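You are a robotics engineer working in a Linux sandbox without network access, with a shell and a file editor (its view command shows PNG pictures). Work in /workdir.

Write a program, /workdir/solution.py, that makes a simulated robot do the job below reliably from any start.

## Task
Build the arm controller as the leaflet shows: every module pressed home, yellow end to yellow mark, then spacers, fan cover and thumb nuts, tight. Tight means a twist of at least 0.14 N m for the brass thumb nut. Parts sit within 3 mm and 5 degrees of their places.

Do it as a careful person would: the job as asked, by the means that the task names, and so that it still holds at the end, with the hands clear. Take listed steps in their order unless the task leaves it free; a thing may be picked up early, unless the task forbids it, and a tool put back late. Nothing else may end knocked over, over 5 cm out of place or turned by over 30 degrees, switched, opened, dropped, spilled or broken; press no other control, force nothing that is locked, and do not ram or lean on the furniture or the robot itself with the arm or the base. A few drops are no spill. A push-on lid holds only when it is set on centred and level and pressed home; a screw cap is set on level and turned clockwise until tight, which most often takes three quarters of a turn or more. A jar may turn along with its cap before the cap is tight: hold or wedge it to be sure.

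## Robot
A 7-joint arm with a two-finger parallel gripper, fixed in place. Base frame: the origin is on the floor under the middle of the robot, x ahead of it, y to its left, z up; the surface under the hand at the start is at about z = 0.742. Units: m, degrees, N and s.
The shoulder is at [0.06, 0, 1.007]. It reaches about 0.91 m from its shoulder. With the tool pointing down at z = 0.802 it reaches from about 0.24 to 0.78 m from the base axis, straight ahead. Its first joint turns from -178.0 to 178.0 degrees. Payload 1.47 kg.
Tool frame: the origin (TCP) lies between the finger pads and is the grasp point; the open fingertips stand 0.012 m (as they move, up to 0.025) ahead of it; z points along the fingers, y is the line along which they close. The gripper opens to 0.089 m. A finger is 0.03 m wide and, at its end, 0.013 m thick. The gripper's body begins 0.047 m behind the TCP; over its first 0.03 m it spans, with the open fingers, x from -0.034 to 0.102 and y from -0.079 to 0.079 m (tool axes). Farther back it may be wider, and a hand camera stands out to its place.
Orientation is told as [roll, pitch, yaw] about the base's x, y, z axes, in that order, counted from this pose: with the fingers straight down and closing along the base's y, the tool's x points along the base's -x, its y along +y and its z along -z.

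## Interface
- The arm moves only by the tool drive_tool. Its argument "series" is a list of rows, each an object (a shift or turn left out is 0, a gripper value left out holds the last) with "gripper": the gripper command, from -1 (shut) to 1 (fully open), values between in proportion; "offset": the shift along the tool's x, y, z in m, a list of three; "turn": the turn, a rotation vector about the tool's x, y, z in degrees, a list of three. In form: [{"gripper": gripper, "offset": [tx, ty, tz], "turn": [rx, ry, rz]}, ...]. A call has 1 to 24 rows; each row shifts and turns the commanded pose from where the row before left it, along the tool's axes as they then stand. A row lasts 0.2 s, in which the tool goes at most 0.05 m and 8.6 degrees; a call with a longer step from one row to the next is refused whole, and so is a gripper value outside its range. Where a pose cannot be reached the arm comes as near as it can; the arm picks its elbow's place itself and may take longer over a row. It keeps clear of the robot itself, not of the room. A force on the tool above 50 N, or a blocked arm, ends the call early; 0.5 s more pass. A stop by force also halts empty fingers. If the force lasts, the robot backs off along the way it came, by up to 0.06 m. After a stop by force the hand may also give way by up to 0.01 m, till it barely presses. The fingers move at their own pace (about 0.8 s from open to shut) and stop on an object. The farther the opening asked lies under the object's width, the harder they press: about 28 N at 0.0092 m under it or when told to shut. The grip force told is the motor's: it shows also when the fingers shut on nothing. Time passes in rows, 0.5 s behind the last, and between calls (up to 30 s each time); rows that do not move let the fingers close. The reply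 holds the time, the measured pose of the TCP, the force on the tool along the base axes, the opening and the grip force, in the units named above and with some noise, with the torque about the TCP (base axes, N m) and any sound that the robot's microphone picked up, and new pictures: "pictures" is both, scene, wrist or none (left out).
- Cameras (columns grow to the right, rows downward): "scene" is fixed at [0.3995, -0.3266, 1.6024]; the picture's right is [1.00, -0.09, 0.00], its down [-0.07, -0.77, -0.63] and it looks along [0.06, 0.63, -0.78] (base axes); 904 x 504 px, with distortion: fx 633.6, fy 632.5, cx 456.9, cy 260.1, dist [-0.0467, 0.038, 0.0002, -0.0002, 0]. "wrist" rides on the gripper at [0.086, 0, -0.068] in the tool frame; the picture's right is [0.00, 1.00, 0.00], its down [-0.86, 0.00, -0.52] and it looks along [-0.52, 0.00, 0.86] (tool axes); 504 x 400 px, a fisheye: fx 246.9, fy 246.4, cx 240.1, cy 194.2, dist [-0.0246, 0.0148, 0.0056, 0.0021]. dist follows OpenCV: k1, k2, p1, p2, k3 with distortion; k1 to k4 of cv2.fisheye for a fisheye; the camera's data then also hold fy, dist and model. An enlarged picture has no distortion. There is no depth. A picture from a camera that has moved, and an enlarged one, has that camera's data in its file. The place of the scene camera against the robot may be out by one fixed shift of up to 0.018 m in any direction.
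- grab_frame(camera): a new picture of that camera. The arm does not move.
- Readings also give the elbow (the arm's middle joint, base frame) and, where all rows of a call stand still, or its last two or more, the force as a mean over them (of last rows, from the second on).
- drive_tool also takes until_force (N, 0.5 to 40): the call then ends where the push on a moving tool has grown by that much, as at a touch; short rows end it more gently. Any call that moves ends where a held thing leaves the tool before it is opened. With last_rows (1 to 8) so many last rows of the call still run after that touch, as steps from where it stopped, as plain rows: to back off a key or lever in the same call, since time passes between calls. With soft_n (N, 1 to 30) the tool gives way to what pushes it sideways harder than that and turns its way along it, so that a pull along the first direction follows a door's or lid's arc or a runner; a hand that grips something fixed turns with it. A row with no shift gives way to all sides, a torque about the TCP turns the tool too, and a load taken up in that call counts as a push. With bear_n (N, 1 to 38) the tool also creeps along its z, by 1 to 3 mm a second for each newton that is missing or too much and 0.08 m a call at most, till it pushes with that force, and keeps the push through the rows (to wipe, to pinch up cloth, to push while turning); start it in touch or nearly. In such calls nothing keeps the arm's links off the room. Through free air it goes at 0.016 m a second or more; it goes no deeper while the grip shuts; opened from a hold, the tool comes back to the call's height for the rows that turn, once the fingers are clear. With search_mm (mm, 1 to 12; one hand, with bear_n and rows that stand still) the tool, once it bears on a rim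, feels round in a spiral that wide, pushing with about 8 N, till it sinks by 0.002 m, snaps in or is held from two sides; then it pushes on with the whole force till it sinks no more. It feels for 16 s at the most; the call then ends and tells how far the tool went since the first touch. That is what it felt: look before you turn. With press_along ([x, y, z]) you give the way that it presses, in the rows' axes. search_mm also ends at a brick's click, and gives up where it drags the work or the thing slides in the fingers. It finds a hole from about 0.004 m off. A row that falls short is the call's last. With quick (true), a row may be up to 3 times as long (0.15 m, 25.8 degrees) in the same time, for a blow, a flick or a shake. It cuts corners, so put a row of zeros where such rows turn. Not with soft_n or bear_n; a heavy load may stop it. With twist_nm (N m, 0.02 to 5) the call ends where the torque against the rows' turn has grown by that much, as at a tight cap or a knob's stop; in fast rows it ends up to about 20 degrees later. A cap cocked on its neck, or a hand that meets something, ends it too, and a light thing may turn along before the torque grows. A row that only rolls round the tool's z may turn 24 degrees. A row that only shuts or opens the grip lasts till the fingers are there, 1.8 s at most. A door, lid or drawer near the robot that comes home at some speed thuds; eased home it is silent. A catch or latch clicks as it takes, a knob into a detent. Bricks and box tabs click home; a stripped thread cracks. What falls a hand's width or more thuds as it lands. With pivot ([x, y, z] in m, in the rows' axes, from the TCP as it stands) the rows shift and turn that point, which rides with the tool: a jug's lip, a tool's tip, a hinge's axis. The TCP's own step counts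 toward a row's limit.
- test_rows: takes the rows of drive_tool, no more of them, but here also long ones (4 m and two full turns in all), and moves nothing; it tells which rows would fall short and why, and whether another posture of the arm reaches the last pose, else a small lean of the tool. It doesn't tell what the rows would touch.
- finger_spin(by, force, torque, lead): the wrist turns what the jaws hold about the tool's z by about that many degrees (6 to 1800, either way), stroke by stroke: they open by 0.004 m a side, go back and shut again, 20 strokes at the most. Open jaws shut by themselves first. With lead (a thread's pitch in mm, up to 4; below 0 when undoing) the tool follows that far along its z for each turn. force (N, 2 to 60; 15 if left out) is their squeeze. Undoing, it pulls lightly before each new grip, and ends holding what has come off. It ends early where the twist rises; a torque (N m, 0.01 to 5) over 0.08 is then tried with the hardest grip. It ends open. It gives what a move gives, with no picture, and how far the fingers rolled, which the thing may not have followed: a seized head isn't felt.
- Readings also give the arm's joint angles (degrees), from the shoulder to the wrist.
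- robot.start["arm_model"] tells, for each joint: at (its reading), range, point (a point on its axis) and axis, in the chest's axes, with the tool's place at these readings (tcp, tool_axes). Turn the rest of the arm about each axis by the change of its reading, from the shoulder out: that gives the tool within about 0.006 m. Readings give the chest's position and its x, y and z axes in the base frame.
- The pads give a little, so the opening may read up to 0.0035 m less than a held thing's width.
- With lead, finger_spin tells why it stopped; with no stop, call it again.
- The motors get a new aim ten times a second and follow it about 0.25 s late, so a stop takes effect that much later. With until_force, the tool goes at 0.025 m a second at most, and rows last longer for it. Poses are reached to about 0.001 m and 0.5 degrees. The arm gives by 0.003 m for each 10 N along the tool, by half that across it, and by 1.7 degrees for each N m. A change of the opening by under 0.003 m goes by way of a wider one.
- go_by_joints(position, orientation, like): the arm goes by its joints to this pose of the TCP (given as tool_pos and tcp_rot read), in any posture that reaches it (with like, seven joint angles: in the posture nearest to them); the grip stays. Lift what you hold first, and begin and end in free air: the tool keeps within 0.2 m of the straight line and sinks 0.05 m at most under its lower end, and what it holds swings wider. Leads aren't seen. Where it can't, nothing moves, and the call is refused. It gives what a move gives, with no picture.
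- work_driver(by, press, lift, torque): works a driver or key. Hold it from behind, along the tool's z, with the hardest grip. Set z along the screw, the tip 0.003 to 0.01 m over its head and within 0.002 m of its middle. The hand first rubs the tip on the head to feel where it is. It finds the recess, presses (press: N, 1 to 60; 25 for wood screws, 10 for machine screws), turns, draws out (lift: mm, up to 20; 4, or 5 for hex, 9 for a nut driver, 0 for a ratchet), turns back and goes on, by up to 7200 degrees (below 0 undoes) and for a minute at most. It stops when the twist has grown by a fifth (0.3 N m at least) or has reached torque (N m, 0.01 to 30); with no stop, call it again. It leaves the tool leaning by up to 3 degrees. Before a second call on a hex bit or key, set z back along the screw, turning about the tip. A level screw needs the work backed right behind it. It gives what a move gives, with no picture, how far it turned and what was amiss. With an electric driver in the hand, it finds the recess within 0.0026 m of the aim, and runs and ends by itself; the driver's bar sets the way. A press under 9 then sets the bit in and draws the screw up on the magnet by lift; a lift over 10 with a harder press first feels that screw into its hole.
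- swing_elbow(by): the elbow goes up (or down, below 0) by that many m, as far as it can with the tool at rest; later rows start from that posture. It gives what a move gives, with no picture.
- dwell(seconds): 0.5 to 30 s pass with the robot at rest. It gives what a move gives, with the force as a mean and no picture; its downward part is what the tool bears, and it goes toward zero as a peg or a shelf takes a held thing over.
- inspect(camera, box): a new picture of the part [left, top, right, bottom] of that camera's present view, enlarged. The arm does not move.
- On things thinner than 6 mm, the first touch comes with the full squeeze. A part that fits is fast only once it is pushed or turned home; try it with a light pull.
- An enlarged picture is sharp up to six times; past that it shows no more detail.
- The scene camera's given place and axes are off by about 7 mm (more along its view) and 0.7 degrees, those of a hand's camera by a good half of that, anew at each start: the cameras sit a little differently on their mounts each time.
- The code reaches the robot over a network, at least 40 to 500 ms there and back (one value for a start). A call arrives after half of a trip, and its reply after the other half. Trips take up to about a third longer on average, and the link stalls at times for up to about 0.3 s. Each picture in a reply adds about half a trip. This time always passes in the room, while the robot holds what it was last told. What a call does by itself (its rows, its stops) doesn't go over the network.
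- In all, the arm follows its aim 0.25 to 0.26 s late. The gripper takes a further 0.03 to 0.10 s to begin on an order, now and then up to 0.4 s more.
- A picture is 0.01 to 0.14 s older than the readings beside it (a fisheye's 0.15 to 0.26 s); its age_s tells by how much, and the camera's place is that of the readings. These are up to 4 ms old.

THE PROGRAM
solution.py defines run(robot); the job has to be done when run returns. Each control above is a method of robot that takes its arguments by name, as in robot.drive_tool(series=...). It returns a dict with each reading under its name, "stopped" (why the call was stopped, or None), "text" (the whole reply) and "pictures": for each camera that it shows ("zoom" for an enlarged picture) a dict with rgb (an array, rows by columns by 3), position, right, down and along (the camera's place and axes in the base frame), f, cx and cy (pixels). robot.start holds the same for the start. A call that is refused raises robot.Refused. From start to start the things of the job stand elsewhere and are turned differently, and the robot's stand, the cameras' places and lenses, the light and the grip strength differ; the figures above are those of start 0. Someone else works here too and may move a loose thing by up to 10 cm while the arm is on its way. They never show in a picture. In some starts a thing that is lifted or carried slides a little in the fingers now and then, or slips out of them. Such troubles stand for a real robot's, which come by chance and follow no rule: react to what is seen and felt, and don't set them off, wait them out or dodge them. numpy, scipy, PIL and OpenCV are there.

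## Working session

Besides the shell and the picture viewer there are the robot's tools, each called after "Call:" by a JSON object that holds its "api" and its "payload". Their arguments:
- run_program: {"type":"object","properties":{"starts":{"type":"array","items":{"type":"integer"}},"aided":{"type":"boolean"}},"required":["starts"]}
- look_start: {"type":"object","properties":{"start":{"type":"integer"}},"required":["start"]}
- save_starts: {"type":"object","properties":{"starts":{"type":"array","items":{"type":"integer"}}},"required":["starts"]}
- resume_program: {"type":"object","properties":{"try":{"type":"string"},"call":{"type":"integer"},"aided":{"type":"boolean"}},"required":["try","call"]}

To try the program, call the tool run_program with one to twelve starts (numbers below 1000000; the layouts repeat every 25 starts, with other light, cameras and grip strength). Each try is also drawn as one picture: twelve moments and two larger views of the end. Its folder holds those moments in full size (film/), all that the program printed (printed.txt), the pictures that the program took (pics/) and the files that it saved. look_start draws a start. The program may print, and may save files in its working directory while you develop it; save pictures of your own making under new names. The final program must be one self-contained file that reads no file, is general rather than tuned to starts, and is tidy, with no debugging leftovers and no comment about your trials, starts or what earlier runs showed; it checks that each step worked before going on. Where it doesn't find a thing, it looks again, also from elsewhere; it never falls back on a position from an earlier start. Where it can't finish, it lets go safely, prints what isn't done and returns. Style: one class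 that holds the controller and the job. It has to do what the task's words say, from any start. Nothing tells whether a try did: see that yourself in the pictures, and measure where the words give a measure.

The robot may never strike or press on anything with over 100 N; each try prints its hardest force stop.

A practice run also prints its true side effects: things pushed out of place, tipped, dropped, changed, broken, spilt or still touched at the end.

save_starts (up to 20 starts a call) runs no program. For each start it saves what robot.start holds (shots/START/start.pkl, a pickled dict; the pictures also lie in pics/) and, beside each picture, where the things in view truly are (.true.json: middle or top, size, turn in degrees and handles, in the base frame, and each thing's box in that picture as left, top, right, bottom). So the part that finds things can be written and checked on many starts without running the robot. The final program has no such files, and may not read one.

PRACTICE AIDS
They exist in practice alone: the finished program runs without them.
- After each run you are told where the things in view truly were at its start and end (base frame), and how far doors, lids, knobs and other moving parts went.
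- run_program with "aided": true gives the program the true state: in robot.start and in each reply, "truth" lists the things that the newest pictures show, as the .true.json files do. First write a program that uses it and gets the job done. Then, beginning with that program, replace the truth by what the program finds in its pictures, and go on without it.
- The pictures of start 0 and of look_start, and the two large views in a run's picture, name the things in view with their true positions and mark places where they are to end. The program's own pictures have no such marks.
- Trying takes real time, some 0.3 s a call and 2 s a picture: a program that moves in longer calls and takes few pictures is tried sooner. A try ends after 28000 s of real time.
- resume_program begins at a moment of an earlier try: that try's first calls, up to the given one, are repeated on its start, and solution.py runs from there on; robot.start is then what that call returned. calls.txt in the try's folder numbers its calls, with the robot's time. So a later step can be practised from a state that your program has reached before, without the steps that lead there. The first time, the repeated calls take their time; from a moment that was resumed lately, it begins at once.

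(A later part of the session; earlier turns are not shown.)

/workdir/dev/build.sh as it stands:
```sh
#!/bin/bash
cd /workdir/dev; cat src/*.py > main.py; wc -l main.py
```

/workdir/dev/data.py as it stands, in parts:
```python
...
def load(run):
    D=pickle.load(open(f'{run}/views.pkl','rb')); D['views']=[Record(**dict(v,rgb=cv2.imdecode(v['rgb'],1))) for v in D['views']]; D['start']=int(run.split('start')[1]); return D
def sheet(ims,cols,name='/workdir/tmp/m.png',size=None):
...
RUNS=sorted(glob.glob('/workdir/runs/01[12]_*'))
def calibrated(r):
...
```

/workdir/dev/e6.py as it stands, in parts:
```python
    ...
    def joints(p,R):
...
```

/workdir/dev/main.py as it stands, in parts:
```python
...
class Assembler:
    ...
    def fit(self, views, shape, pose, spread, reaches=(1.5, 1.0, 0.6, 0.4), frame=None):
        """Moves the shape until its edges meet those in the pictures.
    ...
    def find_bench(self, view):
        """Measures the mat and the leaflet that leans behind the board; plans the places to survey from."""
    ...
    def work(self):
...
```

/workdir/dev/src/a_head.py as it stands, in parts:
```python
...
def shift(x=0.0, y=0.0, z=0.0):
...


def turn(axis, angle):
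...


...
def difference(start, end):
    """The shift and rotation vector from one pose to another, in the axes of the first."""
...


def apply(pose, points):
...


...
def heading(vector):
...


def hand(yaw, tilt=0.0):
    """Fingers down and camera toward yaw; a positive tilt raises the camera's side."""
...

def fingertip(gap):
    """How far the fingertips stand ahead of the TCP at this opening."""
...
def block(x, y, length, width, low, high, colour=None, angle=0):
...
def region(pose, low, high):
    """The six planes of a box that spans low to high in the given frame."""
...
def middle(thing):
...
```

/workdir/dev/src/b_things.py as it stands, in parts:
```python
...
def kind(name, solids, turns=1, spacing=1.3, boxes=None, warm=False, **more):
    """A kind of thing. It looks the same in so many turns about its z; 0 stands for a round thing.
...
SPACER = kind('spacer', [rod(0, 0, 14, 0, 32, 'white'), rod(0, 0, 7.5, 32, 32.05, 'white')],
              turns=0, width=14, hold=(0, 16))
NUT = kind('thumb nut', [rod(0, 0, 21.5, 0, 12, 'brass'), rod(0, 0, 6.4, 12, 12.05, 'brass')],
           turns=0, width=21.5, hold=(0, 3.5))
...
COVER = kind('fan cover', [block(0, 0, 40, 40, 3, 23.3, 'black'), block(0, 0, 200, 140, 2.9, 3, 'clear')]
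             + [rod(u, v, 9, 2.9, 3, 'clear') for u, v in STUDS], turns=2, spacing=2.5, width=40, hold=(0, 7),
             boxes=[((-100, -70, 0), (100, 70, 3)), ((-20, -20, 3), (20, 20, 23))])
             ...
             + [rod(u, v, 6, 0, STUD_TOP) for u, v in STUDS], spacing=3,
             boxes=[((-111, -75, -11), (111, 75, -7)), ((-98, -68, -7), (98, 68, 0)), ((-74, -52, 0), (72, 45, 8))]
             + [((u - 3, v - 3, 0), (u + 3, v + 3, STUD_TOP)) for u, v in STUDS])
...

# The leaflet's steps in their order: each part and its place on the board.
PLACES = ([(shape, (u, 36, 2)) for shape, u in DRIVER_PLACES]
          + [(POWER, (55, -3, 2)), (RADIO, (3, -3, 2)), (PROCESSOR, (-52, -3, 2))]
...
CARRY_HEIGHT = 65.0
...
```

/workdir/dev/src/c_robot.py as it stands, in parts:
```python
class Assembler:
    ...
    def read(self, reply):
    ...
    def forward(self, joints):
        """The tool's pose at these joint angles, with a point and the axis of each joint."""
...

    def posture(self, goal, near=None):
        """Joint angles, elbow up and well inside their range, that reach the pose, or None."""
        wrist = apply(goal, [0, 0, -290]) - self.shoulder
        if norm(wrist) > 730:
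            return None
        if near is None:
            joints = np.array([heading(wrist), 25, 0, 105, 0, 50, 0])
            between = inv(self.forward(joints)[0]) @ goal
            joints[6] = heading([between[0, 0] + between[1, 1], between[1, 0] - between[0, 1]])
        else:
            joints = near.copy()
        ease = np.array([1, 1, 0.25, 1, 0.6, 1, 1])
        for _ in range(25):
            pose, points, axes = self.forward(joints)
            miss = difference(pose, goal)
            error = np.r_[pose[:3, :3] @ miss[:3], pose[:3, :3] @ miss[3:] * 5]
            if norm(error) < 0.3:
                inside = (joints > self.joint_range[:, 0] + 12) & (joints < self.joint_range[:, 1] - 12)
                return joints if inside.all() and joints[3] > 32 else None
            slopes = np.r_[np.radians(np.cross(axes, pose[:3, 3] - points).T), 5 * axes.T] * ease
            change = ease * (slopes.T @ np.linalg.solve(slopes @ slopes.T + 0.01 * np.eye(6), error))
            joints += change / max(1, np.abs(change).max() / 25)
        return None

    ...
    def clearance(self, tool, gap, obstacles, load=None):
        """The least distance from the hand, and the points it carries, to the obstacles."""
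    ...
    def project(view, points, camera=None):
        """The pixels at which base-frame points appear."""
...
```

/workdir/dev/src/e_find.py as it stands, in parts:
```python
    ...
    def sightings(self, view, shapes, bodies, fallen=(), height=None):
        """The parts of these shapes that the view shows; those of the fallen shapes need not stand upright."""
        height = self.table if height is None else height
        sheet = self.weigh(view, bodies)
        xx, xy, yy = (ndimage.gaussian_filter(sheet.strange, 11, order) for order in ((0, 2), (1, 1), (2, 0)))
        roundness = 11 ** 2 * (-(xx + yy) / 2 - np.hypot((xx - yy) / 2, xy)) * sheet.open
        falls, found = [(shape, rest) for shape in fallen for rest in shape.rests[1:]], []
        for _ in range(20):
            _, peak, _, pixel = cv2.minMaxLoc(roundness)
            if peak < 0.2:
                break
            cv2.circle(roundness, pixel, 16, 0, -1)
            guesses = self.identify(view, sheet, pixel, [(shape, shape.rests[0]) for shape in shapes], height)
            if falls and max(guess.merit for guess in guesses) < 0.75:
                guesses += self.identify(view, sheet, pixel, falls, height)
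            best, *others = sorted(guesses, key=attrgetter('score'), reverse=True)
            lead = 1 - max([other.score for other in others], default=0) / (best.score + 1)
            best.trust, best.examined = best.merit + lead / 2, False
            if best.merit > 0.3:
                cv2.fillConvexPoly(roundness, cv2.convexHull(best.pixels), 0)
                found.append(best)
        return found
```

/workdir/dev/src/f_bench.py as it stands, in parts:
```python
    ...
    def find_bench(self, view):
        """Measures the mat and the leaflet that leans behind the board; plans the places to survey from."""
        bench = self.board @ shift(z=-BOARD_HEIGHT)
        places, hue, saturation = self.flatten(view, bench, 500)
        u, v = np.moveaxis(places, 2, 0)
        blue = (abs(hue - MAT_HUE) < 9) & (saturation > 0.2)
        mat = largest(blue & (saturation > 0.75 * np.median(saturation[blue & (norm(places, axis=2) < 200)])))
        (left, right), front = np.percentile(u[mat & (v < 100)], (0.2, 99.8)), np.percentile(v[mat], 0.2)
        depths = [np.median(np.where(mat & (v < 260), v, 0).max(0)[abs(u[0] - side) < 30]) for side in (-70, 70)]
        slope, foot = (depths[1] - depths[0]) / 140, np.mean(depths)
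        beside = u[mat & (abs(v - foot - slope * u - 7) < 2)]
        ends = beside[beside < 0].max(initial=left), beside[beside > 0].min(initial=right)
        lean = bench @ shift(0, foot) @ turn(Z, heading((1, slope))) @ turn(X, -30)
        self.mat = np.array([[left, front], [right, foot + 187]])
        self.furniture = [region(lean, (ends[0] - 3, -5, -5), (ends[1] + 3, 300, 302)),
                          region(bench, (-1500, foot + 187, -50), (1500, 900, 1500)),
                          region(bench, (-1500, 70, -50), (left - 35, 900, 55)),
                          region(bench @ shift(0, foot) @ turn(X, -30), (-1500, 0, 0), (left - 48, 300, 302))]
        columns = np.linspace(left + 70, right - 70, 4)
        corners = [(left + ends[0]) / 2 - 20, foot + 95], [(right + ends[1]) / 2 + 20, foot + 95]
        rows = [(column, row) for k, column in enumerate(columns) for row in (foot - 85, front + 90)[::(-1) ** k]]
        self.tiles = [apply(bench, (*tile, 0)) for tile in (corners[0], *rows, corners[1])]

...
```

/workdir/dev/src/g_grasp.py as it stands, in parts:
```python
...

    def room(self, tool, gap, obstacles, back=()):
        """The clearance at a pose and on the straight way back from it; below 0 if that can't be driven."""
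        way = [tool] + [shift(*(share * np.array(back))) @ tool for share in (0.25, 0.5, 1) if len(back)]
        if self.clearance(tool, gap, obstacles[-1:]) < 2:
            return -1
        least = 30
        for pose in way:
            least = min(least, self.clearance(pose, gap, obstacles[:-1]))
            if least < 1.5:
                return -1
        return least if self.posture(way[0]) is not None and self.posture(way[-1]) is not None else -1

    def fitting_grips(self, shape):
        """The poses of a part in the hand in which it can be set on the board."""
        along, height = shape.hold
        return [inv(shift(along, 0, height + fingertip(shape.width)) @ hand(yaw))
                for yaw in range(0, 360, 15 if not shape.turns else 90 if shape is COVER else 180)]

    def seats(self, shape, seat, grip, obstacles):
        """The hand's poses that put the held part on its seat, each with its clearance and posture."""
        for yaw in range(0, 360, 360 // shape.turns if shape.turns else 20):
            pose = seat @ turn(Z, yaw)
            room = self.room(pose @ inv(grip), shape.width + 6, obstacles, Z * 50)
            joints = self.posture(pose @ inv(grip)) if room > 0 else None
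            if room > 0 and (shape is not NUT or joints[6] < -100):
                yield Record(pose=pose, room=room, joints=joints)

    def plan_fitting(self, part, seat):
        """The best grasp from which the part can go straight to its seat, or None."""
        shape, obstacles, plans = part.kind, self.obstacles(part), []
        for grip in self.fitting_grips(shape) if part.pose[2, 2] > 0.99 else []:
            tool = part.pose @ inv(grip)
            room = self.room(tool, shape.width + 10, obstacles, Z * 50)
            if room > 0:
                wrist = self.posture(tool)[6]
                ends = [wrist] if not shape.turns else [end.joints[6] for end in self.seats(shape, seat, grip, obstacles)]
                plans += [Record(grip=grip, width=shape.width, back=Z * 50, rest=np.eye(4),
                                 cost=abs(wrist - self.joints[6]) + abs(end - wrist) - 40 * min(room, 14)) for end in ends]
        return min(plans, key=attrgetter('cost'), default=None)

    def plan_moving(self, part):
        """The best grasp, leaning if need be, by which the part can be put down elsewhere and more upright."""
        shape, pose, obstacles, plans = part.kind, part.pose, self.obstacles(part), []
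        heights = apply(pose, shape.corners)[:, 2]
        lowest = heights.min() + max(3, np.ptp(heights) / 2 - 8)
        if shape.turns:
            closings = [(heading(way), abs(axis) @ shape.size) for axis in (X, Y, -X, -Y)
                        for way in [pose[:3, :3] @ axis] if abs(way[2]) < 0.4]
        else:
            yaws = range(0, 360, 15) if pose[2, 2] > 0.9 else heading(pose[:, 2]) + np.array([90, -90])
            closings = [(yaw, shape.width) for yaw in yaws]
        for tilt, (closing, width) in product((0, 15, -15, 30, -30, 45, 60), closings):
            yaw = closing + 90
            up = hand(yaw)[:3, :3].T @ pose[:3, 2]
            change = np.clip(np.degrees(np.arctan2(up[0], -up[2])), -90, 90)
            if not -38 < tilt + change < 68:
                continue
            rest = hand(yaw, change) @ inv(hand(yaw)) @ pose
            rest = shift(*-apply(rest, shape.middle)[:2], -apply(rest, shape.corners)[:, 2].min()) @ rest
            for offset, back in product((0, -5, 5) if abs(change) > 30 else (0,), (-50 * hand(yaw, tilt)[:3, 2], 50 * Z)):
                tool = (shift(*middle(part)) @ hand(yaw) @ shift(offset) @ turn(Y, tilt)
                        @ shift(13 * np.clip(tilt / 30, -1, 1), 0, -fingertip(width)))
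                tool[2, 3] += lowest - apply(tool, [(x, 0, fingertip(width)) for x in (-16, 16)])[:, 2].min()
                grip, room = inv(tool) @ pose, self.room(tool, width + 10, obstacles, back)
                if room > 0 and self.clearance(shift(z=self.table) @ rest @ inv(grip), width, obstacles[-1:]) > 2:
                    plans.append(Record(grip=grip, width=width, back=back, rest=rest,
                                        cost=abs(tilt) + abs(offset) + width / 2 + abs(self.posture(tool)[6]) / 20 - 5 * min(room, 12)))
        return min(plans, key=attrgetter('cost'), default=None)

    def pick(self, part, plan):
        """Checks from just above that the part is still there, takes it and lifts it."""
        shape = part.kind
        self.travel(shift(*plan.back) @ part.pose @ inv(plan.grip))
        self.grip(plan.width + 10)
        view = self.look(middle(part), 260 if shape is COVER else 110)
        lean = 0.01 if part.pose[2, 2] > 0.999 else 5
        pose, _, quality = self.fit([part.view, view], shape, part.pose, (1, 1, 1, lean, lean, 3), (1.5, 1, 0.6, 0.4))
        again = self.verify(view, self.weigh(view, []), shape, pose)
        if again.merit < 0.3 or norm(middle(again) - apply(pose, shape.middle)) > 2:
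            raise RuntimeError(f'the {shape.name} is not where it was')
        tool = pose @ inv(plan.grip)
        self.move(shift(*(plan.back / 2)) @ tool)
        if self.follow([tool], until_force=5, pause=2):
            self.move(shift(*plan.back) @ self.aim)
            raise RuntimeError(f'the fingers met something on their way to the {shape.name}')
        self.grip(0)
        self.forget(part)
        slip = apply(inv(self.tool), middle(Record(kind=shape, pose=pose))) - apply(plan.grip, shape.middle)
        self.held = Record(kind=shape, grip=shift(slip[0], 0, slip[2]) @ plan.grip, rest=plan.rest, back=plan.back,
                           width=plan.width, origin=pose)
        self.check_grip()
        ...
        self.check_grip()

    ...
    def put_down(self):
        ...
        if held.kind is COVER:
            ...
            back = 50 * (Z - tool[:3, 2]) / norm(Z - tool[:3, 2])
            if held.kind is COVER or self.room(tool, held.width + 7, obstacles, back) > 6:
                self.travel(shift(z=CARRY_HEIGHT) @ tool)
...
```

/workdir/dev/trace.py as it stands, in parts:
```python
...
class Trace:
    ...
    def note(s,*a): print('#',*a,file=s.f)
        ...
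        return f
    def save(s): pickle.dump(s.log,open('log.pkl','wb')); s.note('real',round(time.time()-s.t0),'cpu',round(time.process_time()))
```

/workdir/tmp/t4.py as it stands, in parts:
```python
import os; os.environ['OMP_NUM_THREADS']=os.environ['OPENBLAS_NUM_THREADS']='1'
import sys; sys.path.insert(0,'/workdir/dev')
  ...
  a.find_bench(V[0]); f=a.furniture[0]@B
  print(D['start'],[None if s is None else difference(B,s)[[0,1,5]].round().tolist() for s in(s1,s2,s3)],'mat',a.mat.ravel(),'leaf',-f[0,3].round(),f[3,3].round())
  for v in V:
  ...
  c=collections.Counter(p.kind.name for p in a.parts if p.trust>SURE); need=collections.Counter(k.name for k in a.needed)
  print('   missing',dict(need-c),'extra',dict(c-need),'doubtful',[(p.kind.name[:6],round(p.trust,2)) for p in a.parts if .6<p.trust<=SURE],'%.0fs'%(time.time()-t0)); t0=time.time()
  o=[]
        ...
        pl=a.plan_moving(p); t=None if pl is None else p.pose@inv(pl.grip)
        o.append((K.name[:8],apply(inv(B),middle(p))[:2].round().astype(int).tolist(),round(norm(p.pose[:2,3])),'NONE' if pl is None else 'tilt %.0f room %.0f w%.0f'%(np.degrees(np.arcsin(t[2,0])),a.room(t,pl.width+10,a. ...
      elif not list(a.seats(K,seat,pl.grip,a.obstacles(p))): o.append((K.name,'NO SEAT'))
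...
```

```bash
cd /workdir; python3 - <<'E'
s=open('dev/src/g_grasp.py').read()
i=s.index("    def plan_fitting("); j=s.index("    def pick(")
s=s[:i]+'''    def plan_fitting(self, part, seat):
        """The best grasp from which the part can go straight to its seat, or None."""
        shape, obstacles, plans = part.kind, self.obstacles(part), []
        for grip, play in product(self.fitting_grips(shape) if part.pose[2, 2] > 0.99 else [], (10, 6)):
            tool = part.pose @ inv(grip)
            room = self.room(tool, shape.width + play, obstacles, Z * 50)
            if room > 0:
                wrist = self.posture(tool)[6]
                ends = [end.joints[6] for end in self.seats(shape, seat, grip, obstacles)] if shape.turns else [wrist]
                plans += [Record(tool=inv(grip), grip=grip, width=shape.width, opening=shape.width + play, back=Z * 50,
                                 rest=np.eye(4), cost=abs(wrist - self.joints[6]) + abs(end - wrist) - 40 * min(room + 0.7 * play, 20))
                          for end in ends]
        return min(plans, key=attrgetter('cost'), default=None)

    def plan_moving(self, part):
        """The best grasp, leaning or askew if need be, by which the part can be put down elsewhere and more upright."""
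        shape, pose, obstacles, best = part.kind, part.pose, self.obstacles(part), None
        corners = apply(pose, shape.corners)
        floor, height = corners[:, 2].min(), np.ptp(corners[:, 2])
        if shape.turns:
            sides = [(way, abs(axis) @ shape.size) for axis in (X, Y, -X, -Y) for way in [pose[:3, :3] @ axis] if abs(way[2]) < 0.4]
        else:
            yaws = range(0, 360, 20) if pose[2, 2] > 0.9 else heading(pose[:, 2]) + np.array([90, -90])
            sides = [(turn(Z, yaw)[:3, 0], shape.width) for yaw in yaws]
        skews = (0, 14, -14, 28, -28) if shape.turns or pose[2, 2] < 0.9 else (0,)
        rolls = (0, 12, -12, 22, -22) if shape is SPACER and pose[2, 2] > 0.9 else (0, 10, -10) if height > 18 else (0,)
        options = product((0, 15, -15, 30, -30, 45, 60, 70), skews, rolls, (0, 1), (0, -6, 6), sides)
        for cost, (tilt, skew, roll, raised, offset, (way, width)) in sorted(
                ((abs(option[0]) / 2 + abs(option[1]) + 2 * abs(option[2]) + 5 * option[3] + abs(option[4]) + option[5][1] / 2,
                  option) for option in options), key=lambda entry: entry[0]):
            if best is not None and cost - 6 * 8 > best.cost:
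                break
            yaw = heading(way) + 90
            up = hand(yaw)[:3, :3].T @ pose[:3, 2]
            change = np.clip(np.degrees(np.arctan2(up[0], -up[2])), -90, 90)
            if not -38 < tilt + change < 72:
                continue
            level = hand(yaw) @ shift(offset) @ turn(Y, tilt) @ shift(13 * np.clip(tilt / 30, -1, 1), 0, -fingertip(width))
            lowest = max(3, height / 2 - 8) + 3.5 * raised + abs(np.sin(np.radians(roll))) * (width / 2 + 10)
            level[2, 3] += floor + lowest - middle(part)[2] - apply(level, [(x, 0, fingertip(width)) for x in (-16, 16)])[:, 2].min()
            tool = shift(*middle(part)) @ turn(Z, skew) @ turn(hand(yaw)[:3, 0], roll) @ level
            grip = inv(shift(*middle(part)) @ level) @ pose
            rest = hand(yaw, change) @ inv(hand(yaw)) @ pose
            rest = shift(*-apply(rest, shape.middle)[:2], -apply(rest, shape.corners)[:, 2].min()) @ rest
            opening = 2 * abs(apply(inv(tool), corners)[:, 1]).max() + 7
            for back in (-50 * tool[:3, 2], 50 * Z) if tilt or roll else (50 * Z,):
                room = self.room(tool, opening, obstacles, back)
                if (room > 0 and (best is None or cost - 6 * min(room, 8) < best.cost)
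                        and self.clearance(shift(z=self.table) @ rest @ inv(grip), width, obstacles[-1:]) > 2):
                    best = Record(tool=inv(pose) @ tool, grip=grip, width=width, opening=opening, back=back, rest=rest,
                                  cost=cost - 6 * min(room, 8), info=(tilt,skew,roll,raised,offset,round(room)))
        return best

'''+s[j:]
s=s.replace("shift(*plan.back) @ part.pose @ inv(plan.grip))\n        self.grip(plan.width + 10)","shift(*plan.back) @ part.pose @ plan.tool)\n        self.grip(plan.opening)")
s=s.replace("tool = pose @ inv(plan.grip)\n","tool = pose @ plan.tool\n")
s=s.replace("slip = apply(inv(self.tool), middle(Record(kind=shape, pose=pose))) - apply(plan.grip, shape.middle)","miss = difference(self.tool, tool)").replace("shift(slip[0], 0, slip[2])","shift(miss[0], 0, miss[2])")
open('dev/src/g_grasp.py','w').write(s)
s=open('dev/src/b_things.py').read().replace("((-74, -52, 0), (72, 45, 8))","((-74, -52, 0), (72, 45, 7))"); open('dev/src/b_things.py','w').write(s)
s=open('dev/src/e_find.py').read()
s=s.replace("""            if best.merit > 0.3:
                cv2""","""            if best.merit > 0.3 and all(norm(middle(best) - middle(other)) > 14 for other in found):
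                cv2""")
open('dev/src/e_find.py','w').write(s)
s=open('tmp/t4.py').read()
s=s.replace("'tilt %.0f room %.0f w%.0f'%(np.degrees(np.arcsin(t[2,0])),a.room(t,pl.width+10,a.obstacles(p),pl.back),pl.width)","pl.info+(round(pl.width),)")
s=s.replace("  print(D['start'],[None","  0 and print(D['start'],[None").replace("print('   missing',","print(D['start'],'missing',")
s=s.replace("dict(c-need),","[(p.kind.name,apply(inv(B),middle(p))[:2].round().tolist(),round(p.merit,2),round(p.trust,2)) for p in a.parts if p.kind.name in c-need],")
open('tmp/t4.py','w').write(s)
E
dev/build.sh; python3 tmp/t4.py 0 > tmp/o0 2>&1 & python3 tmp/t4.py 1 > tmp/o1 2>&1; wait; cat tmp/o0 tmp/o1 | sed 's/np.float..//g'
```

```text
1171 main.py
0 missing {} extra [] doubtful [] 8s
   [('red driv', [251, 198], 826, (60, 0, 0, 0, -6, 6, 16)), ('spacer', [-325, 258], 793, (-15, 0, 0, 0, 6, 11, 14))] 4s
3 missing {} extra [] doubtful [('blue p', (0.63)), ('blue p', (0.62))] 9s
   [('red driv', [250, 190], 794, (0, 0, 10, 0, 6, 7, 21)), ('black ra', [129, -13], 558, (30, 0, 0, 1, -6, 9, 29)), ('orange r', [108, 144], 697, (0, 0, 0, 0, 0, 9, 19))] 4s
5 missing {} extra [] doubtful [] 9s
   [('teal pow', [29, -92], 401, (15, 0, 10, 1, -6, 9, 36)), ('black ra', [124, -4], 520, (15, 0, 0, 1, -6, 7, 29)), ('spacer', [-273, 248], 735, (-15, 0, 0, 1, 6, 8, 14))] 6s
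7 missing {} extra [] doubtful [] 9s
   [('red driv', [0, -87], 494, (-30, 0, 0, 0, -6, 8, 21)), ('orange r', [256, 159], 813, (-15, 0, 0, 0, 0, 5, 19)), ('spacer', [-241, 183], 764, (15, 0, 12, 0, -6, 7, 14)), ('spacer', [-274, 181], 768, (15, 0, 0, 0, 0, 13, 14)), ('spacer', [-326, 165], 766, (15, 0, 0, 0, 0, 14, 14)), ('thumb nu', [-88, -85], 484, (0, 0, 0, 1, -6, 3, 22))] 7s
10 missing {} extra [] doubtful [] 9s
   [('red driv', [165, -80], 471, (0, 0, 0, 0, -6, 7, 21)), ('spacer', [-275, 233], 797, (45, 0, 0, 0, -6, 8, 14)), ('spacer', [-341, 175], 768, (15, 0, 0, 0, -6, 9, 14))] 4s
12 missing {} extra [] doubtful [] 8s
   [('purple d', [251, 139], 793, (15, 0, 0, 0, 0, 14, 16)), ('orange r', [144, 138], 750, (0, 0, 0, 0, 0, 11, 19)), ('green pl', [4, 145], 722, (-15, 0, 0, 0, 0, 11, 15)), ('green pl', [284, 259], 915, (70, 0, 0, 1, -6, 24, 21))] 5s
9 missing {} extra [] doubtful [] 10s
   [('orange r', [-121, 33], 601, (45, 0, 0, 1, -6, 9, 15)), ('green pl', [85, -87], 519, (15, 0, 0, 1, 6, 2, 15)), ('spacer', [-234, 255], 832, 'NONE'), ('thumb nu', [-91, -92], 476, (15, 0, 0, 0, -6, 6, 22))] 13s
2 missing {} extra [] doubtful [] 9s
   [('purple d', [244, 189], 679, (15, -14, 0, 0, -6, 9, 21)), ('teal pow', [62, -150], 295, (-15, 0, 0, 0, 0, 14, 20)), ('green pl', [-72, -108], 310, (-15, 0, 0, 0, 0, 15, 21)), ('thumb nu', [-17, -115], 306, (15, 0, 0, 1, 0, 8, 22))] 4s
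4 missing {} extra [] doubtful [] 8s
   [('red driv', [256, 172], 781, (60, 0, 0, 0, 0, 6, 21)), ('teal pow', [273, 254], 861, (70, 0, 0, 1, -6, 8, 36)), ('spacer', [-239, 324], 852, 'NONE')] 11s
6 missing {} extra [] doubtful [] 9s
   [('purple d', [272, 297], 799, (-15, 0, 10, 0, 6, 11, 21)), ('blue pro', [-31, 89], 561, (15, 14, 0, 0, 6, 8, 43)), ('spacer', [-314, 234], 787, (-15, 0, 0, 1, 0, 8, 14))] 4s
8 missing {} extra [] doubtful [] 10s
   [('teal pow', [291, 218], 838, (45, 0, 0, 0, 0, 12, 20)), ('spacer', [-243, 226], 756, (-15, 0, 0, 0, 0, 10, 14))] 3s
11 missing {} extra [] doubtful [] 8s
   [('thumb nu', [241, 183], 810, (15, 0, 0, 0, 0, 20, 22)), ('thumb nu', [216, 249], 862, (30, 0, 0, 0, -6, 21, 22))] 4s
26 missing {} extra [] doubtful [('blue p', (0.68))] 10s
   [('orange r', [105, 127], 680, (15, 0, 0, 0, 0, 14, 15)), ('green pl', [277, 281], 888, (70, 28, 0, 1, -6, 3, 21))] 6s
```

```bash
cd /workdir; python3 - <<'E'
import sys; sys.path.insert(0,'/workdir/dev')
from data import *
D,a=calibrated(RUNS[0])
print(a.joint_points.round(), a.rest_tool[:3,3])
for q4 in (0,10,20,25,32,45):
    j=np.array([0,40,0,q4,0,60,0.]); T,P,A=a.forward(j); print(q4,'wrist',norm(P[5]-P[1]).round(),apply(inv(T),P[5]).round(),apply(inv(T),P[4]).round(), norm(apply(T,[0,0,-290])-a.shoulder).round())
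ims=[]
for ri in (3,12,6,8):
  D,a=calibrated(RUNS[ri]); a.find_bench(D['views'][0]); T=[v for v in D['views'] if v.tag=='tile']
  for v in T[:2]:
    im=v.rgb.copy(); B=a.board@shift(z=-11)
    def line(p,q,c): cv2.line(im,*[tuple(a.project(v,apply(B,x)).astype(int).tolist()) for x in(p,q)],c,1,cv2.LINE_AA)
    f=a.furniture[0]@B; e=f[3,3]+3; foot=a.mat[1,1]-187; L=a.mat[0,0]
    line((e,foot,0),(e,foot+148,257),(255,0,0)); line((e,foot,0),(e,380,0),(255,0,0))
    line((L-48,foot,0),(L-48,foot+148,257),(255,0,255)); line((L-35,70,55),(L-35,195,55),(255,255,0)); line((L-35,70,0),(L-35,195,0),(0,255,0));line((L-35,195,55),(L-95,195,55),(255,255,0)); line((-400,foot+187,0),(-200,foot+187,0),(0,255,255))
    ims.append(im)
sheet(ims,4,size=450)
E
```

```text
[[  60.    0. 1007.]
 [  60.    0. 1007.]
 [  60.   -3. 1300.]
 [  65.   49. 1300.]
 [ 102.  396. 1339.]
 [ 102.  396. 1339.]
 [ 110.  472. 1242.]] [ 109.8  472.1 1091.9]
0 wrist 636.0 [ -76.    0. -247.] [ -76.    0. -247.] 687.0
10 wrist 645.0 [ -76.    0. -247.] [ -76.    0. -247.] 701.0
20 wrist 649.0 [ -76.    0. -247.] [ -76.    0. -247.] 710.0
25 wrist 649.0 [ -76.    0. -247.] [ -76.    0. -247.] 712.0
32 wrist 647.0 [ -76.    0. -247.] [ -76.    0. -247.] 713.0
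45 wrist 637.0 [ -76.    0. -247.] [ -76.    0. -247.] 709.0
```

View /workdir/tmp/m.png

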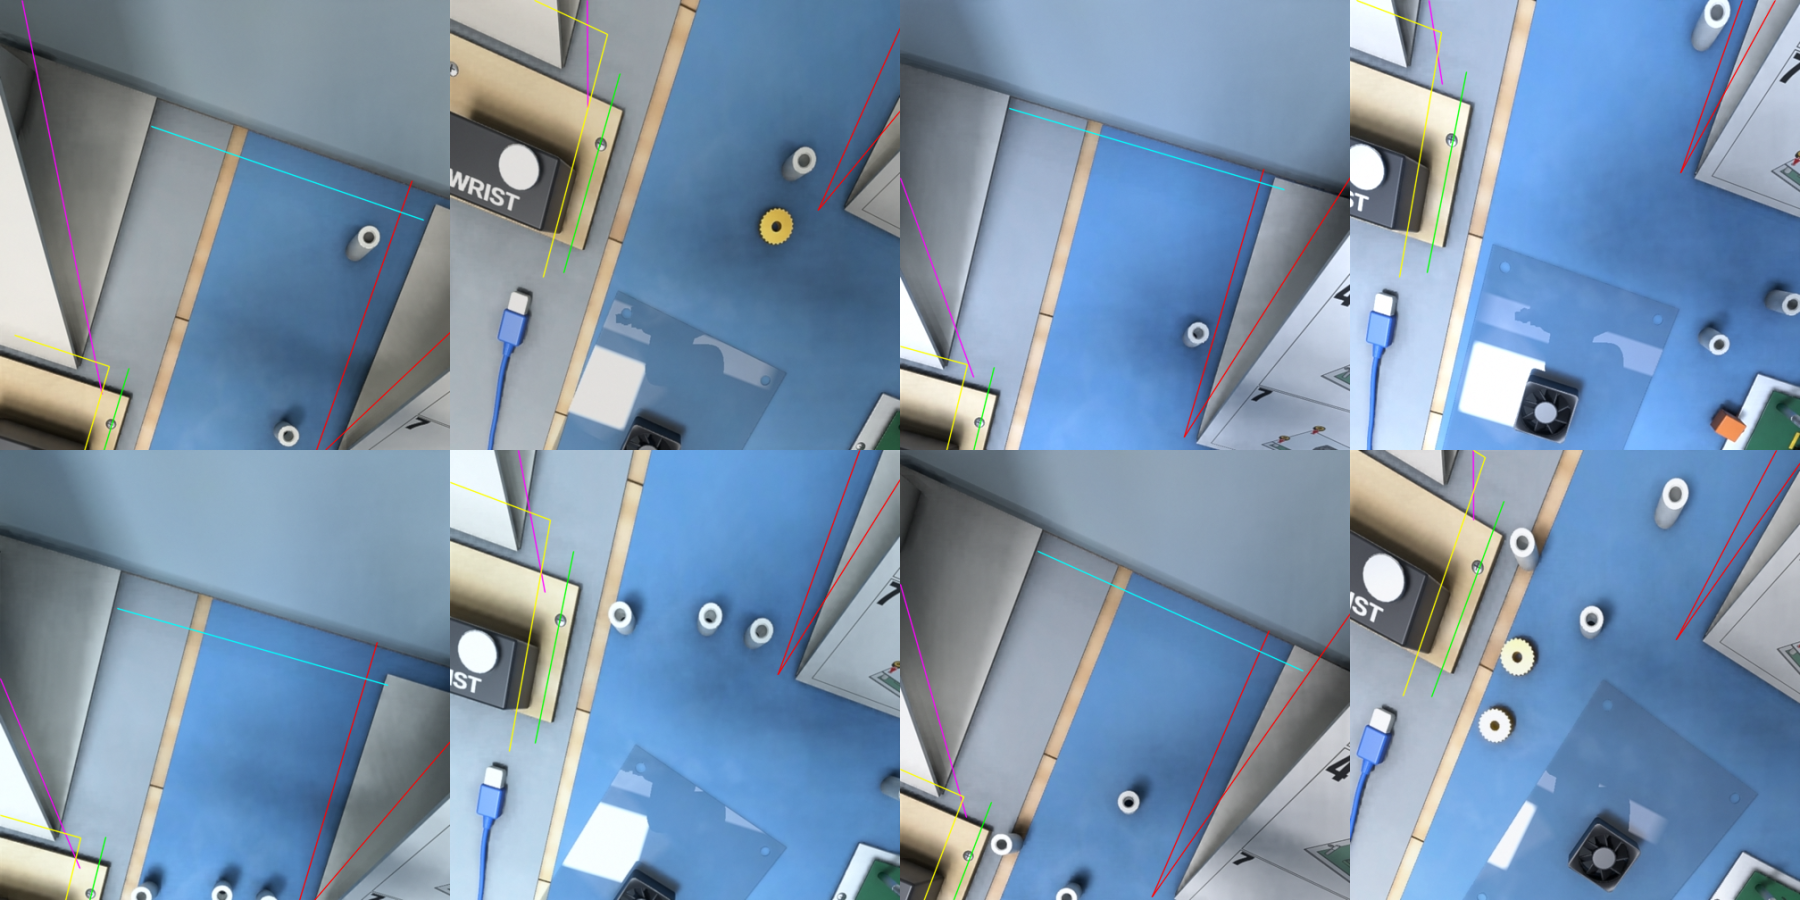

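```bash
cd /workdir; python3 - <<'E'
s=open('dev/src/g_grasp.py').read()
i=s.index("    def plan_moving("); j=s.index("    def pick(")
s=s[:i]+'''    def try_grasp(self, part, closing, width, stance, obstacles):
        """A grasp across the part in this stance of the hand, by which it is also turned more upright, and its cost."""
        tilt, skew, roll, raised, offset, slant = stance
        shape, pose, yaw, centre = part.kind, part.pose, closing + 90, middle(part)
        corners = apply(pose, shape.corners)
        height = np.ptp(corners[:, 2])
        up = hand(yaw)[:3, :3].T @ pose[:3, 2]
        change = np.clip(np.degrees(np.arctan2(up[0], -up[2])), -90, 90)
        rest = hand(yaw, change) @ inv(hand(yaw)) @ pose
        rest = shift(*-apply(rest, shape.middle)[:2], -apply(rest, shape.corners)[:, 2].min()) @ rest
        level = hand(yaw) @ shift(offset) @ turn(Y, tilt) @ shift(13 * np.clip(tilt / 30, -1, 1), 0, -fingertip(width))
        lowest = max(3, height / 2 - 8) + raised + abs(np.sin(np.radians(roll))) * (width / 2 + 10)
        level[2, 3] += lowest - height / 2 - apply(level, [(x, 0, fingertip(width)) for x in (-16, 16)])[:, 2].min()
        tool = shift(*centre) @ turn(Z, skew) @ turn(hand(yaw)[:3, 0], roll) @ level
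        grip, back = inv(shift(*centre) @ level) @ pose, -50 * (tool @ turn(Y, -slant * tilt))[:3, 2]
        opening = 2 * abs(apply(inv(tool), corners)[:, 1]).max() + 7
        room = min(self.room(tool, opening, obstacles, back),
                   4 * self.clearance(shift(z=self.table) @ rest @ inv(grip), width, obstacles[-1:]) - 4,
                   (0.45 if 'yellow' in shape.colours and pose[2, 2] > 0.9 else 0.7) * height * 4 - lowest * 4 + 8)
        cost = abs(stance) @ [0.4, 0.6, 1.5, 1.5, 0.8, 1] + width / 2 - 6 * min(room, 8) - 30 * min(room, 2)
        return Record(tool=inv(pose) @ tool, grip=grip, width=width, opening=opening, back=back, rest=rest,
                      room=room, cost=cost, stance=stance)

    def plan_moving(self, part):
        """The best grasp, leaning or askew if need be, by which the part can be put down elsewhere, or None."""
        shape, pose, obstacles = part.kind, part.pose, self.obstacles(part)
        if shape.turns:
            sides = [(heading(way), abs(axis) @ shape.size) for axis in (X, Y, -X, -Y)
                     for way in [pose[:3, :3] @ axis] if abs(way[2]) < 0.4]
        else:
            sides = [(yaw, shape.width) for yaw in (range(0, 360, 30) if pose[2, 2] > 0.9 else heading(pose[:, 2]) + np.array([90, -90]))]
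        limits = np.array([[-35, -30, -25, 0, -7, 0], [72, 30, 25, 6, 7, 1]])
        starts = [(self.try_grasp(part, *side, np.array([tilt, 0, 0, 0, 0, 0.0]), obstacles), side)
                  for side in sides for tilt in (-30, -15, 0, 20, 40, 60)]
        plans = []
        for plan, side in sorted(starts, key=lambda start: start[0].cost)[:16]:
            for size in (1, 1, 0.5, 0.5, 0.5, 0.25, 0.25):
                for step in np.r_[np.eye(6), -np.eye(6)] * [12, 12, 10, 3, 5, 0.5] * size:
                    plan = min(plan, self.try_grasp(part, *side, (plan.stance + step).clip(*limits), obstacles), key=attrgetter('cost'))
            if plan.room >= 1.5 and self.reachable(pose @ plan.tool, plan.back):
                plans.append(plan)
            if len(plans) >= 3 and max(plan.room for plan in plans) > 5:
                break
        return min(plans, key=attrgetter('cost'), default=None)

'''+s[j:]
i=s.index("    def room("); j=s.index("    def fitting_grips(")
s=s[:i]+'''    def room(self, tool, gap, obstacles, back):
        """What a pose and the straight way back from it have to spare, from obstacles and from the end of the arm's reach."""
        way = [shift(*(share * back)) @ tool for share in (0, 0.3, 1)]
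        return min(4 * self.clearance(tool, gap, obstacles[-1:]) - 4, *(self.spare_reach(pose) / 2 for pose in way),
                   *(self.clearance(pose, gap, obstacles[:-1]) for pose in way))

    def reachable(self, tool, back):
        start, end = self.posture(shift(*back) @ tool), self.posture(tool)
        return start is not None and end is not None and abs(end - start).max() < 45

'''+s[j:]
s=s.replace("""            joints = self.posture(pose @ inv(grip)) if room > 0 else None
            if room > 0 and (shape is not NUT or joints[6] < -100):
""","""            joints = self.posture(pose @ inv(grip))
            if room > 1 and self.reachable(pose @ inv(grip), Z * 50) and (shape is not NUT or joints[6] < -100):
""")
s=s.replace("""            if room > 0:
                wrist""","""            if room > 2 and self.reachable(tool, Z * 50):
                wrist""")
s=s.replace("if held.kind is COVER or self.room(tool, held.width + 7, obstacles, back) > 6:","if held.kind is COVER or self.room(tool, held.width + 7, obstacles, back) > 3 and self.reachable(tool, Z * CARRY_HEIGHT):")
s=s.replace("40 * min(room + 0.7 * play, 20))","40 * min(room, 10) - 30 * play)")
open('dev/src/g_grasp.py','w').write(s)
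s=open('dev/src/c_robot.py').read()
s=s.replace('''    def posture(self, goal, near=None):''','''    def spare_reach(self, tool):
        """How much farther the wrist could go from the shoulder."""
        shoulder = apply(inv(tool), self.shoulder)
        return 640 - np.hypot(norm(shoulder[:2]) - 76, shoulder[2] + 247)

    def posture(self, goal, near=None):''')
s=s.replace("""        wrist = apply(goal, [0, 0, -290]) - self.shoulder
        if norm(wrist) > 730:
            return None
        if near is None:
            joints = np.array([heading(wrist), 25""","""        if self.spare_reach(goal) < 0:
            return None
        if near is None:
            joints = np.array([heading(apply(goal, [0, 0, -290]) - self.shoulder), 25""")
s=s.replace("if inside.all() and joints[3] > 32 else","if inside.all() and joints[3] > 35 else")
open('dev/src/c_robot.py','w').write(s)
s=open('dev/src/f_bench.py').read()
i=s.index("        depths = ["); j=s.index("        rows = [(column")
s=s[:i]+'''        foot = np.median(np.where(mat & (v < 260), v, 0).max(0)[abs(u[0]) < 100]) + 4
        beside = u[mat & (abs(v - foot - 20) < 2)]
        centre = (beside[beside < 0].max(initial=left) + beside[beside > 0].min(initial=right)) / 2
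        stand = bench @ shift(centre, foot, 1)
        sheet, _, quality = self.fit([view], LEAFLET, stand @ turn(X, 60), (15, 15, 0.01, 1, 0.01, 3), (20, 12, 8, 5, 3, 2), stand)
        centre, foot, _ = apply(inv(bench), sheet[:3, 3])
        spare = 2 if quality > 0.5 else 15
        self.mat = np.array([[left, front], [right, foot + 188]])
        self.furniture = [region(sheet, (-210 - spare, -spare, -300), (210 + spare, 300, spare)),
                          region(bench, (-1500, foot + 188, -50), (1500, 900, 1500)),
                          region(bench, (-1500, 70, -50), (left - 22, foot + 8, 12)),
                          region(bench, (-1500, 70, -50), (left - 42, foot - 15, 55)),
                          region(bench @ shift(0, foot + 5) @ turn(X, 60), (-1500, 0, -300), (left - 52, 300, 0))]
        self.q=quality
        columns = np.linspace(left + 70, right - 70, 4)
        corners = [(left + centre - 250) / 2, foot + 95], [(right + centre + 250) / 2, foot + 95]
'''+s[j:]
open('dev/src/f_bench.py','w').write(s)
s=open('dev/src/b_things.py').read()
s=s.replace("\n# The leaflet's steps","LEAFLET = kind('leaflet', [block(0, 148.5, 420, 297, 0, 0.1, 'white')], spacing=4, warm=True)\n\n# The leaflet's steps")
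open('dev/src/b_things.py','w').write(s)
s=open('tmp/t4.py').read()
s=s.replace("pl.info+(round(pl.width),)","(pl.stance.round().astype(int).tolist(),round(pl.room),round(pl.width))").replace("print(D['start'],'missing',","print(D['start'],'leaf',round(a.q,2),-f[0,3].round(),f[3,3].round(),round(a.mat[1,1]-188),'missing',")
open('tmp/t4.py','w').write(s)
E
dev/build.sh; python3 tmp/t4.py 0 > tmp/o0 2>&1 & python3 tmp/t4.py 1 > tmp/o1 2>&1; wait; cat tmp/o0 tmp/o1 | sed 's/np.float..//g'
```

```text
1184 main.py
0 leaf 0.88 207.0 -217.0 184 missing {} extra [] doubtful [] 9s
   [('red driv', [251, 198], 826, ([-35, 0, 0, 0, 0, 0], 8, 16)), ('spacer', [-325, 258], 793, ([28, 0, 0, 0, 0, 0], 8, 14)), ('thumb nu', [301, 109], 778, ([-6, 0, 0, 0, 0, 0], 8, 22))] 4s
3 leaf 0.88 212.0 -212.0 185 missing {} extra [] doubtful [('blue p', (0.63)), ('blue p', (0.62))] 10s
   [('red driv', [250, 190], 794, ([-12, 0, 0, 0, 2, 0], 8, 16)), ('black ra', [129, -13], 558, ([28, 0, 0, 3, -4, 0], 8, 29)), ('orange r', [108, 144], 697, ([0, 0, 0, 0, 0, 0], 8, 19))] 4s
5 leaf 0.84 199.0 -225.0 189 missing {} extra [] doubtful [] 9s
   [('teal pow', [29, -92], 401, ([19, 0, -12, 2, -2, 0], 6, 20)), ('black ra', [124, -4], 520, ([-18, -6, 0, 0, -5, 0], 8, 29)), ('spacer', [-273, 248], 735, ([-15, 0, 0, 0, 1, 0], 8, 14))] 4s
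7 leaf 0.91 214.0 -210.0 167 missing {} extra [] doubtful [] 9s
   [('red driv', [0, -87], 494, ([-21, 0, 0, 2, -7, 0], 8, 21)), ('orange r', [256, 159], 813, ([17, 0, 0, 0, 0, 0], 8, 19)), ('spacer', [-241, 183], 764, ([-12, -3, 0, 1, 0, 0], 3, 14)), ('spacer', [-274, 181], 768, ([11, 0, 0, 0, 0, 0], 9, 14)), ('spacer', [-326, 165], 766, ([-18, 0, 0, 0, 0, 0], 9, 14)), ('thumb nu', [-88, -85], 484, ([9, 12, 0, 0, -5, 0], 3, 22))] 11s
10 leaf 0.96 197.0 -227.0 180 missing {} extra [] doubtful [] 8s
   [('red driv', [165, -80], 471, ([0, -3, 0, 0, -6, 0], 8, 21)), ('spacer', [-288, 159], 732, ([-3, 0, 0, 0, 0, 0], 8, 14)), ('spacer', [-275, 233], 797, ([26, 0, 0, 0, 0, 0], 8, 14)), ('spacer', [-341, 175], 768, ([17, 0, 0, 4, -4, 0], 8, 14))] 4s
12 leaf 0.97 212.0 -212.0 184 missing {} extra [] doubtful [] 7s
   [('purple d', [251, 139], 793, ([14, 0, 0, 0, 0, 0], 8, 16)), ('orange r', [144, 138], 750, ([0, 0, 0, 0, 0, 0], 8, 19)), ('orange r', [312, 76], 769, ([5, 0, 0, 0, 0, 0], 8, 19)), ('green pl', [4, 145], 722, ([16, 0, 0, 0, 0, 0], 8, 15)), ('green pl', [284, 259], 915, ([64, -12, 0, 0, -4, 0], 8, 21))] 5s
9 leaf 0.89 212.0 -212.0 184 missing {} extra [] doubtful [] 8s
   [('orange r', [-121, 33], 601, ([-21, 3, 0, 5, 6, 0], 8, 15)), ('green pl', [85, -87], 519, ([42, -24, 0, 2, -7, 0], 8, 15)), ('spacer', [-234, 255], 832, ([64, 0, 0, 2, -7, 0], 2, 14)), ('thumb nu', [-91, -92], 476, ([-35, 3, 0, 0, 7, 0], 8, 22))] 7s
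2 leaf 0.86 213.0 -211.0 184 missing {} extra [] doubtful [] 10s
   [('teal pow', [62, -150], 295, 'NONE'), ('green pl', [-72, -108], 310, ([28, 0, 0, 0, 0, 0], 8, 15)), ('thumb nu', [-17, -115], 306, ([40, 0, 0, 0, 0, 0], 8, 22))] 10s
4 leaf 0.96 212.0 -212.0 172 missing {} extra [] doubtful [] 8s
   [('red driv', [256, 172], 781, ([-33, 0, 2, 0, 6, 0], 8, 21)), ('teal pow', [273, 254], 861, ([57, 0, 0, 0, 0, 0], 8, 36)), ('spacer', [-239, 324], 852, ([55, 0, 10, 0, -6, 0], 4, 14))] 6s
6 leaf 0.86 211.0 -213.0 183 missing {} extra [] doubtful [] 9s
   [('purple d', [272, 297], 799, ([31, -12, 0, 0, 0, 0], 8, 21)), ('blue pro', [-31, 89], 561, ([-15, 12, 0, 0, -7, 0], 8, 43)), ('spacer', [-314, 234], 787, ([-18, -3, 0, 0, 0, 0], 7, 14))] 4s
8 leaf 0.97 235.0 -189.0 165 missing {} extra [] doubtful [] 10s
   [('teal pow', [291, 218], 838, ([40, -9, 0, 0, 0, 0], 8, 20)), ('green pl', [316, 121], 768, ([5, 0, 0, 0, 0, 0], 8, 15)), ('spacer', [-243, 226], 756, ([-12, 0, 0, 0, 0, 0], 9, 14))] 4s
11 leaf 0.8 145.0 -279.0 187 missing {} extra [] doubtful [] 8s
   [('thumb nu', [241, 183], 810, ([14, 0, 0, 0, 0, 0], 8, 22)), ('thumb nu', [216, 249], 862, ([36, 0, 0, 0, 0, 0], 8, 22))] 4s
26 leaf 0.88 209.0 -215.0 175 missing {} extra [] doubtful [('blue p', (0.68))] 9s
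   [('orange r', [105, 127], 680, ([14, 0, 0, 0, 0, 0], 8, 15)), ('green pl', [277, 281], 888, ([56, 30, -5, 0, -7, 0], 3, 21))] 5s
```

```bash
cd /workdir; python3 - <<'E'
import sys; sys.path.insert(0,'/workdir/dev')
from data import *
D,a=calibrated(RUNS[0])
for r in (260,280,300,320,350,400,450):
  for z in (770,830):
   for tilt in (0,20):
    T=shift(r,0,z)@hand(0,tilt); print(r,z,tilt,round(640-a.spare_reach(T)),a.posture(T),end=' | ')
  print()
E
```

```text
260 770 0 124 None | 260 770 20 54 None | 260 830 0 142 None | 260 830 20 53 None | 
280 770 0 144 None | 280 770 20 71 None | 280 830 0 160 None | 280 830 20 70 None | 
300 770 0 164 None | 300 770 20 90 None | 300 830 0 178 None | 300 830 20 89 None | 
320 770 0 184 None | 320 770 20 108 None | 320 830 0 197 [ -0.03 -28.99   0.   168.88  -0.    40.11  -0.03] | 320 830 20 108 None | 
350 770 0 214 [ -0.02  -7.77   0.   165.52  -0.    22.25  -0.03] | 350 770 20 138 None | 350 830 0 225 [ -0.03 -21.42   0.   163.42  -0.    38.    -0.03] | 350 830 20 137 None | 
400 770 0 264 [ -0.02   0.58   0.   155.78  -0.    23.65  -0.03] | 400 770 20 187 None | 400 830 0 273 [ -0.02 -10.79   0.   154.01  -0.    36.78  -0.02] | 400 830 20 186 None | 
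450 770 0 314 [ -0.02   8.05   0.   145.74  -0.    26.21  -0.02] | 450 770 20 236 [ -0.06   6.03   0.04 161.25  -0.01  -7.28  -0.02] | 450 830 0 322 [ -0.02  -1.68   0.   144.2   -0.    37.48  -0.02] | 450 830 20 236 [ -0.01  -8.63   0.   161.3    0.03   7.33  -0.05] | 
```

```bash
cd /workdir; python3 - <<'E'
s=open('dev/src/c_robot.py').read()
s=s.replace('''        """How much farther the wrist could go from the shoulder."""
        shoulder = apply(inv(tool), self.shoulder)
        return 640 - np.hypot(norm(shoulder[:2]) - 76, shoulder[2] + 247)
''','''        """How far the wrist is from being too near the shoulder or too far from it."""
        shoulder = apply(inv(tool), self.shoulder)
        distance = np.hypot(norm(shoulder[:2]) - 76, shoulder[2] + 247)
        return min(distance - 172, 640 - distance)
''')
s=s.replace("""                inside = (joints > self.joint_range[:, 0] + 12) & (joints < self.joint_range[:, 1] - 12)
                return joints if inside.all() and joints[3] > 35 else None
""","""                spare = np.minimum(joints - self.joint_range[:, 0], self.joint_range[:, 1] - joints)
                return joints if (spare > [12, 12, 12, 5, 12, 12, 12]).all() and joints[3] > 35 else None
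""")
open('dev/src/c_robot.py','w').write(s)
s=open('dev/src/f_bench.py').read().replace("        self.q=quality\n",""); open('dev/src/f_bench.py','w').write(s)
s=open('dev/src/g_grasp.py').read().replace(", cost=cost, stance=stance)",", cost=cost, stance=stance)"); open('dev/src/g_grasp.py','w').write(s)
E
dev/build.sh
cat > dev/dev.py <<'E'
"""Development runner: the real program with a trace."""
import os; os.environ['OMP_NUM_THREADS']=os.environ['OPENBLAS_NUM_THREADS']='1'
import sys; sys.path.insert(0,'/workdir/dev')
import pickle, traceback, time
import main
from main import *
from trace import Trace
cv2.setNumThreads(1)
def f(x,n=1): return np.round(np.asarray(x,float),n).tolist()
class Dev(Assembler):
    def __init__(s,robot):
        s.tr=Trace(robot); s.views=[]; s.depth=0; super().__init__(s.tr)
    def uv(s,p): return f(apply(inv(s.board),p),0)
    def say(s,p): return f'{p.kind.name[:9]}@{s.uv(middle(p))[:2]} y{heading((inv(s.board)@p.pose)[:,0]):.0f}'+(f' up{p.pose[2,2]:.2f}' if p.pose[2,2]<.999 else '')+(f' m{p.merit:.2f}' if hasattr(p,'merit') else '')+(f' t{p.trust:.2f}' if hasattr(p,'trust') else '')
    def look(s,*a,**k):
        v=super().look(*a,**k); v.call=len(s.tr.log)
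        s.views.append(dict({k:x for k,x in vars(v).items() if k!='rgb'},caller=[sys._getframe(i).f_code.co_name for i in range(1,7)],held=None if s.held is None else (s.held.kind.name,s.held.grip),done=len(s.fitted),board=s.board,truth=s.tr.log[-1].get('truth')))
        return v
    def fit(s,views,shape,pose,*a,**k):
        r=super().fit(views,shape,pose,*a,**k); c=sys._getframe(1).f_code.co_name
        if c!='verify': s.tr.note('fit',c,shape.name,'q%.2f'%r[2],f(difference(pose,r[0]),2))
        return r
    def verify(s,view,sheet,shape,pose,*a,**k):
        r=super().verify(view,sheet,shape,pose,*a,**k); c=sys._getframe(1).f_code.co_name
        if c!='refined': s.tr.note('verify',c,s.say(r),f(difference(pose,r.pose),2))
        return r
    def sightings(s,*a,**k):
        r=super().sightings(*a,**k); s.tr.note('seen',[s.say(p) for p in r if p.trust>.55]); return r
    def plan_moving(s,p):
        r=super().plan_moving(p); s.tr.note('moving',s.say(p),r and (f(r.stance,0),round(r.room),round(r.width))); return r
    def fit_part(s,shape,seat):
        s.tr.note('=====',len(s.fitted),shape.name); s.snap(); return super().fit_part(shape,seat)
    def sink(s,seat,force):
        s.tr.note('miss',f((s.tool@s.held.grip)[:3,3]-seat[:3,3],2))
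        try: return super().sink(seat,force)
        finally: s.tr.note('sunk',f((s.tool@s.held.grip)[:3,3]-seat[:3,3],2),s.clicked)
    def screw_on(s,seat):
        s.tr.note('miss',f((s.tool@s.held.grip)[:3,3]-seat[:3,3],2))
        try: return super().screw_on(seat)
        finally: s.tr.note('screwed',f((s.tool@s.held.grip)[:3,3]-seat[:3,3],2))
    def recover(s,*a):
        s.tr.note('!!!!! recover',sys.exc_info()[1]); return super().recover(*a)
    def snap(s):
        name=lambda k:k.name
        s.tr.save(False); pickle.dump(dict(views=s.views,mount=s.mount,board=s.board,furniture=s.furniture,mat=s.mat,tiles=s.tiles),open('views.pkl','wb'))
        with open('states.pkl','ab') as o: pickle.dump((len(s.tr.log),dict(mount=s.mount,board=s.board,table=s.table,furniture=s.furniture,mat=s.mat,tiles=s.tiles,aim=s.aim,
            parts=[(p.kind.name,p.pose,p.trust) for p in s.parts],fitted=[(p.kind.name,p.pose) for p in s.fitted])),o)
def run(robot,cls=Dev):
    a=cls(robot)
    try: a.work()
    except Exception as e: print('ENDED',len(a.fitted),repr(e)); a.tr.note(traceback.format_exc())
    finally: a.snap(); a.tr.save(); print('done',len(a.fitted),'t',a.tr.log[-1].get('t'),'cpu',round(time.process_time()))
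E
python3 - <<'E'
s=open('/workdir/dev/trace.py').read()
s=s.replace("def save(s): pickle.dump(s.log,open('log.pkl','wb')); s.note(","def save(s,end=True): pickle.dump(s.log,open('log.pkl','wb')); end and s.note(")
open('/workdir/dev/trace.py','w').write(s)
E
cat > solution.py <<'E'
import sys; sys.path.insert(0,'/workdir/dev')
from dev import run
E
python3 -c "import solution"
```

```text
1184 main.py
```

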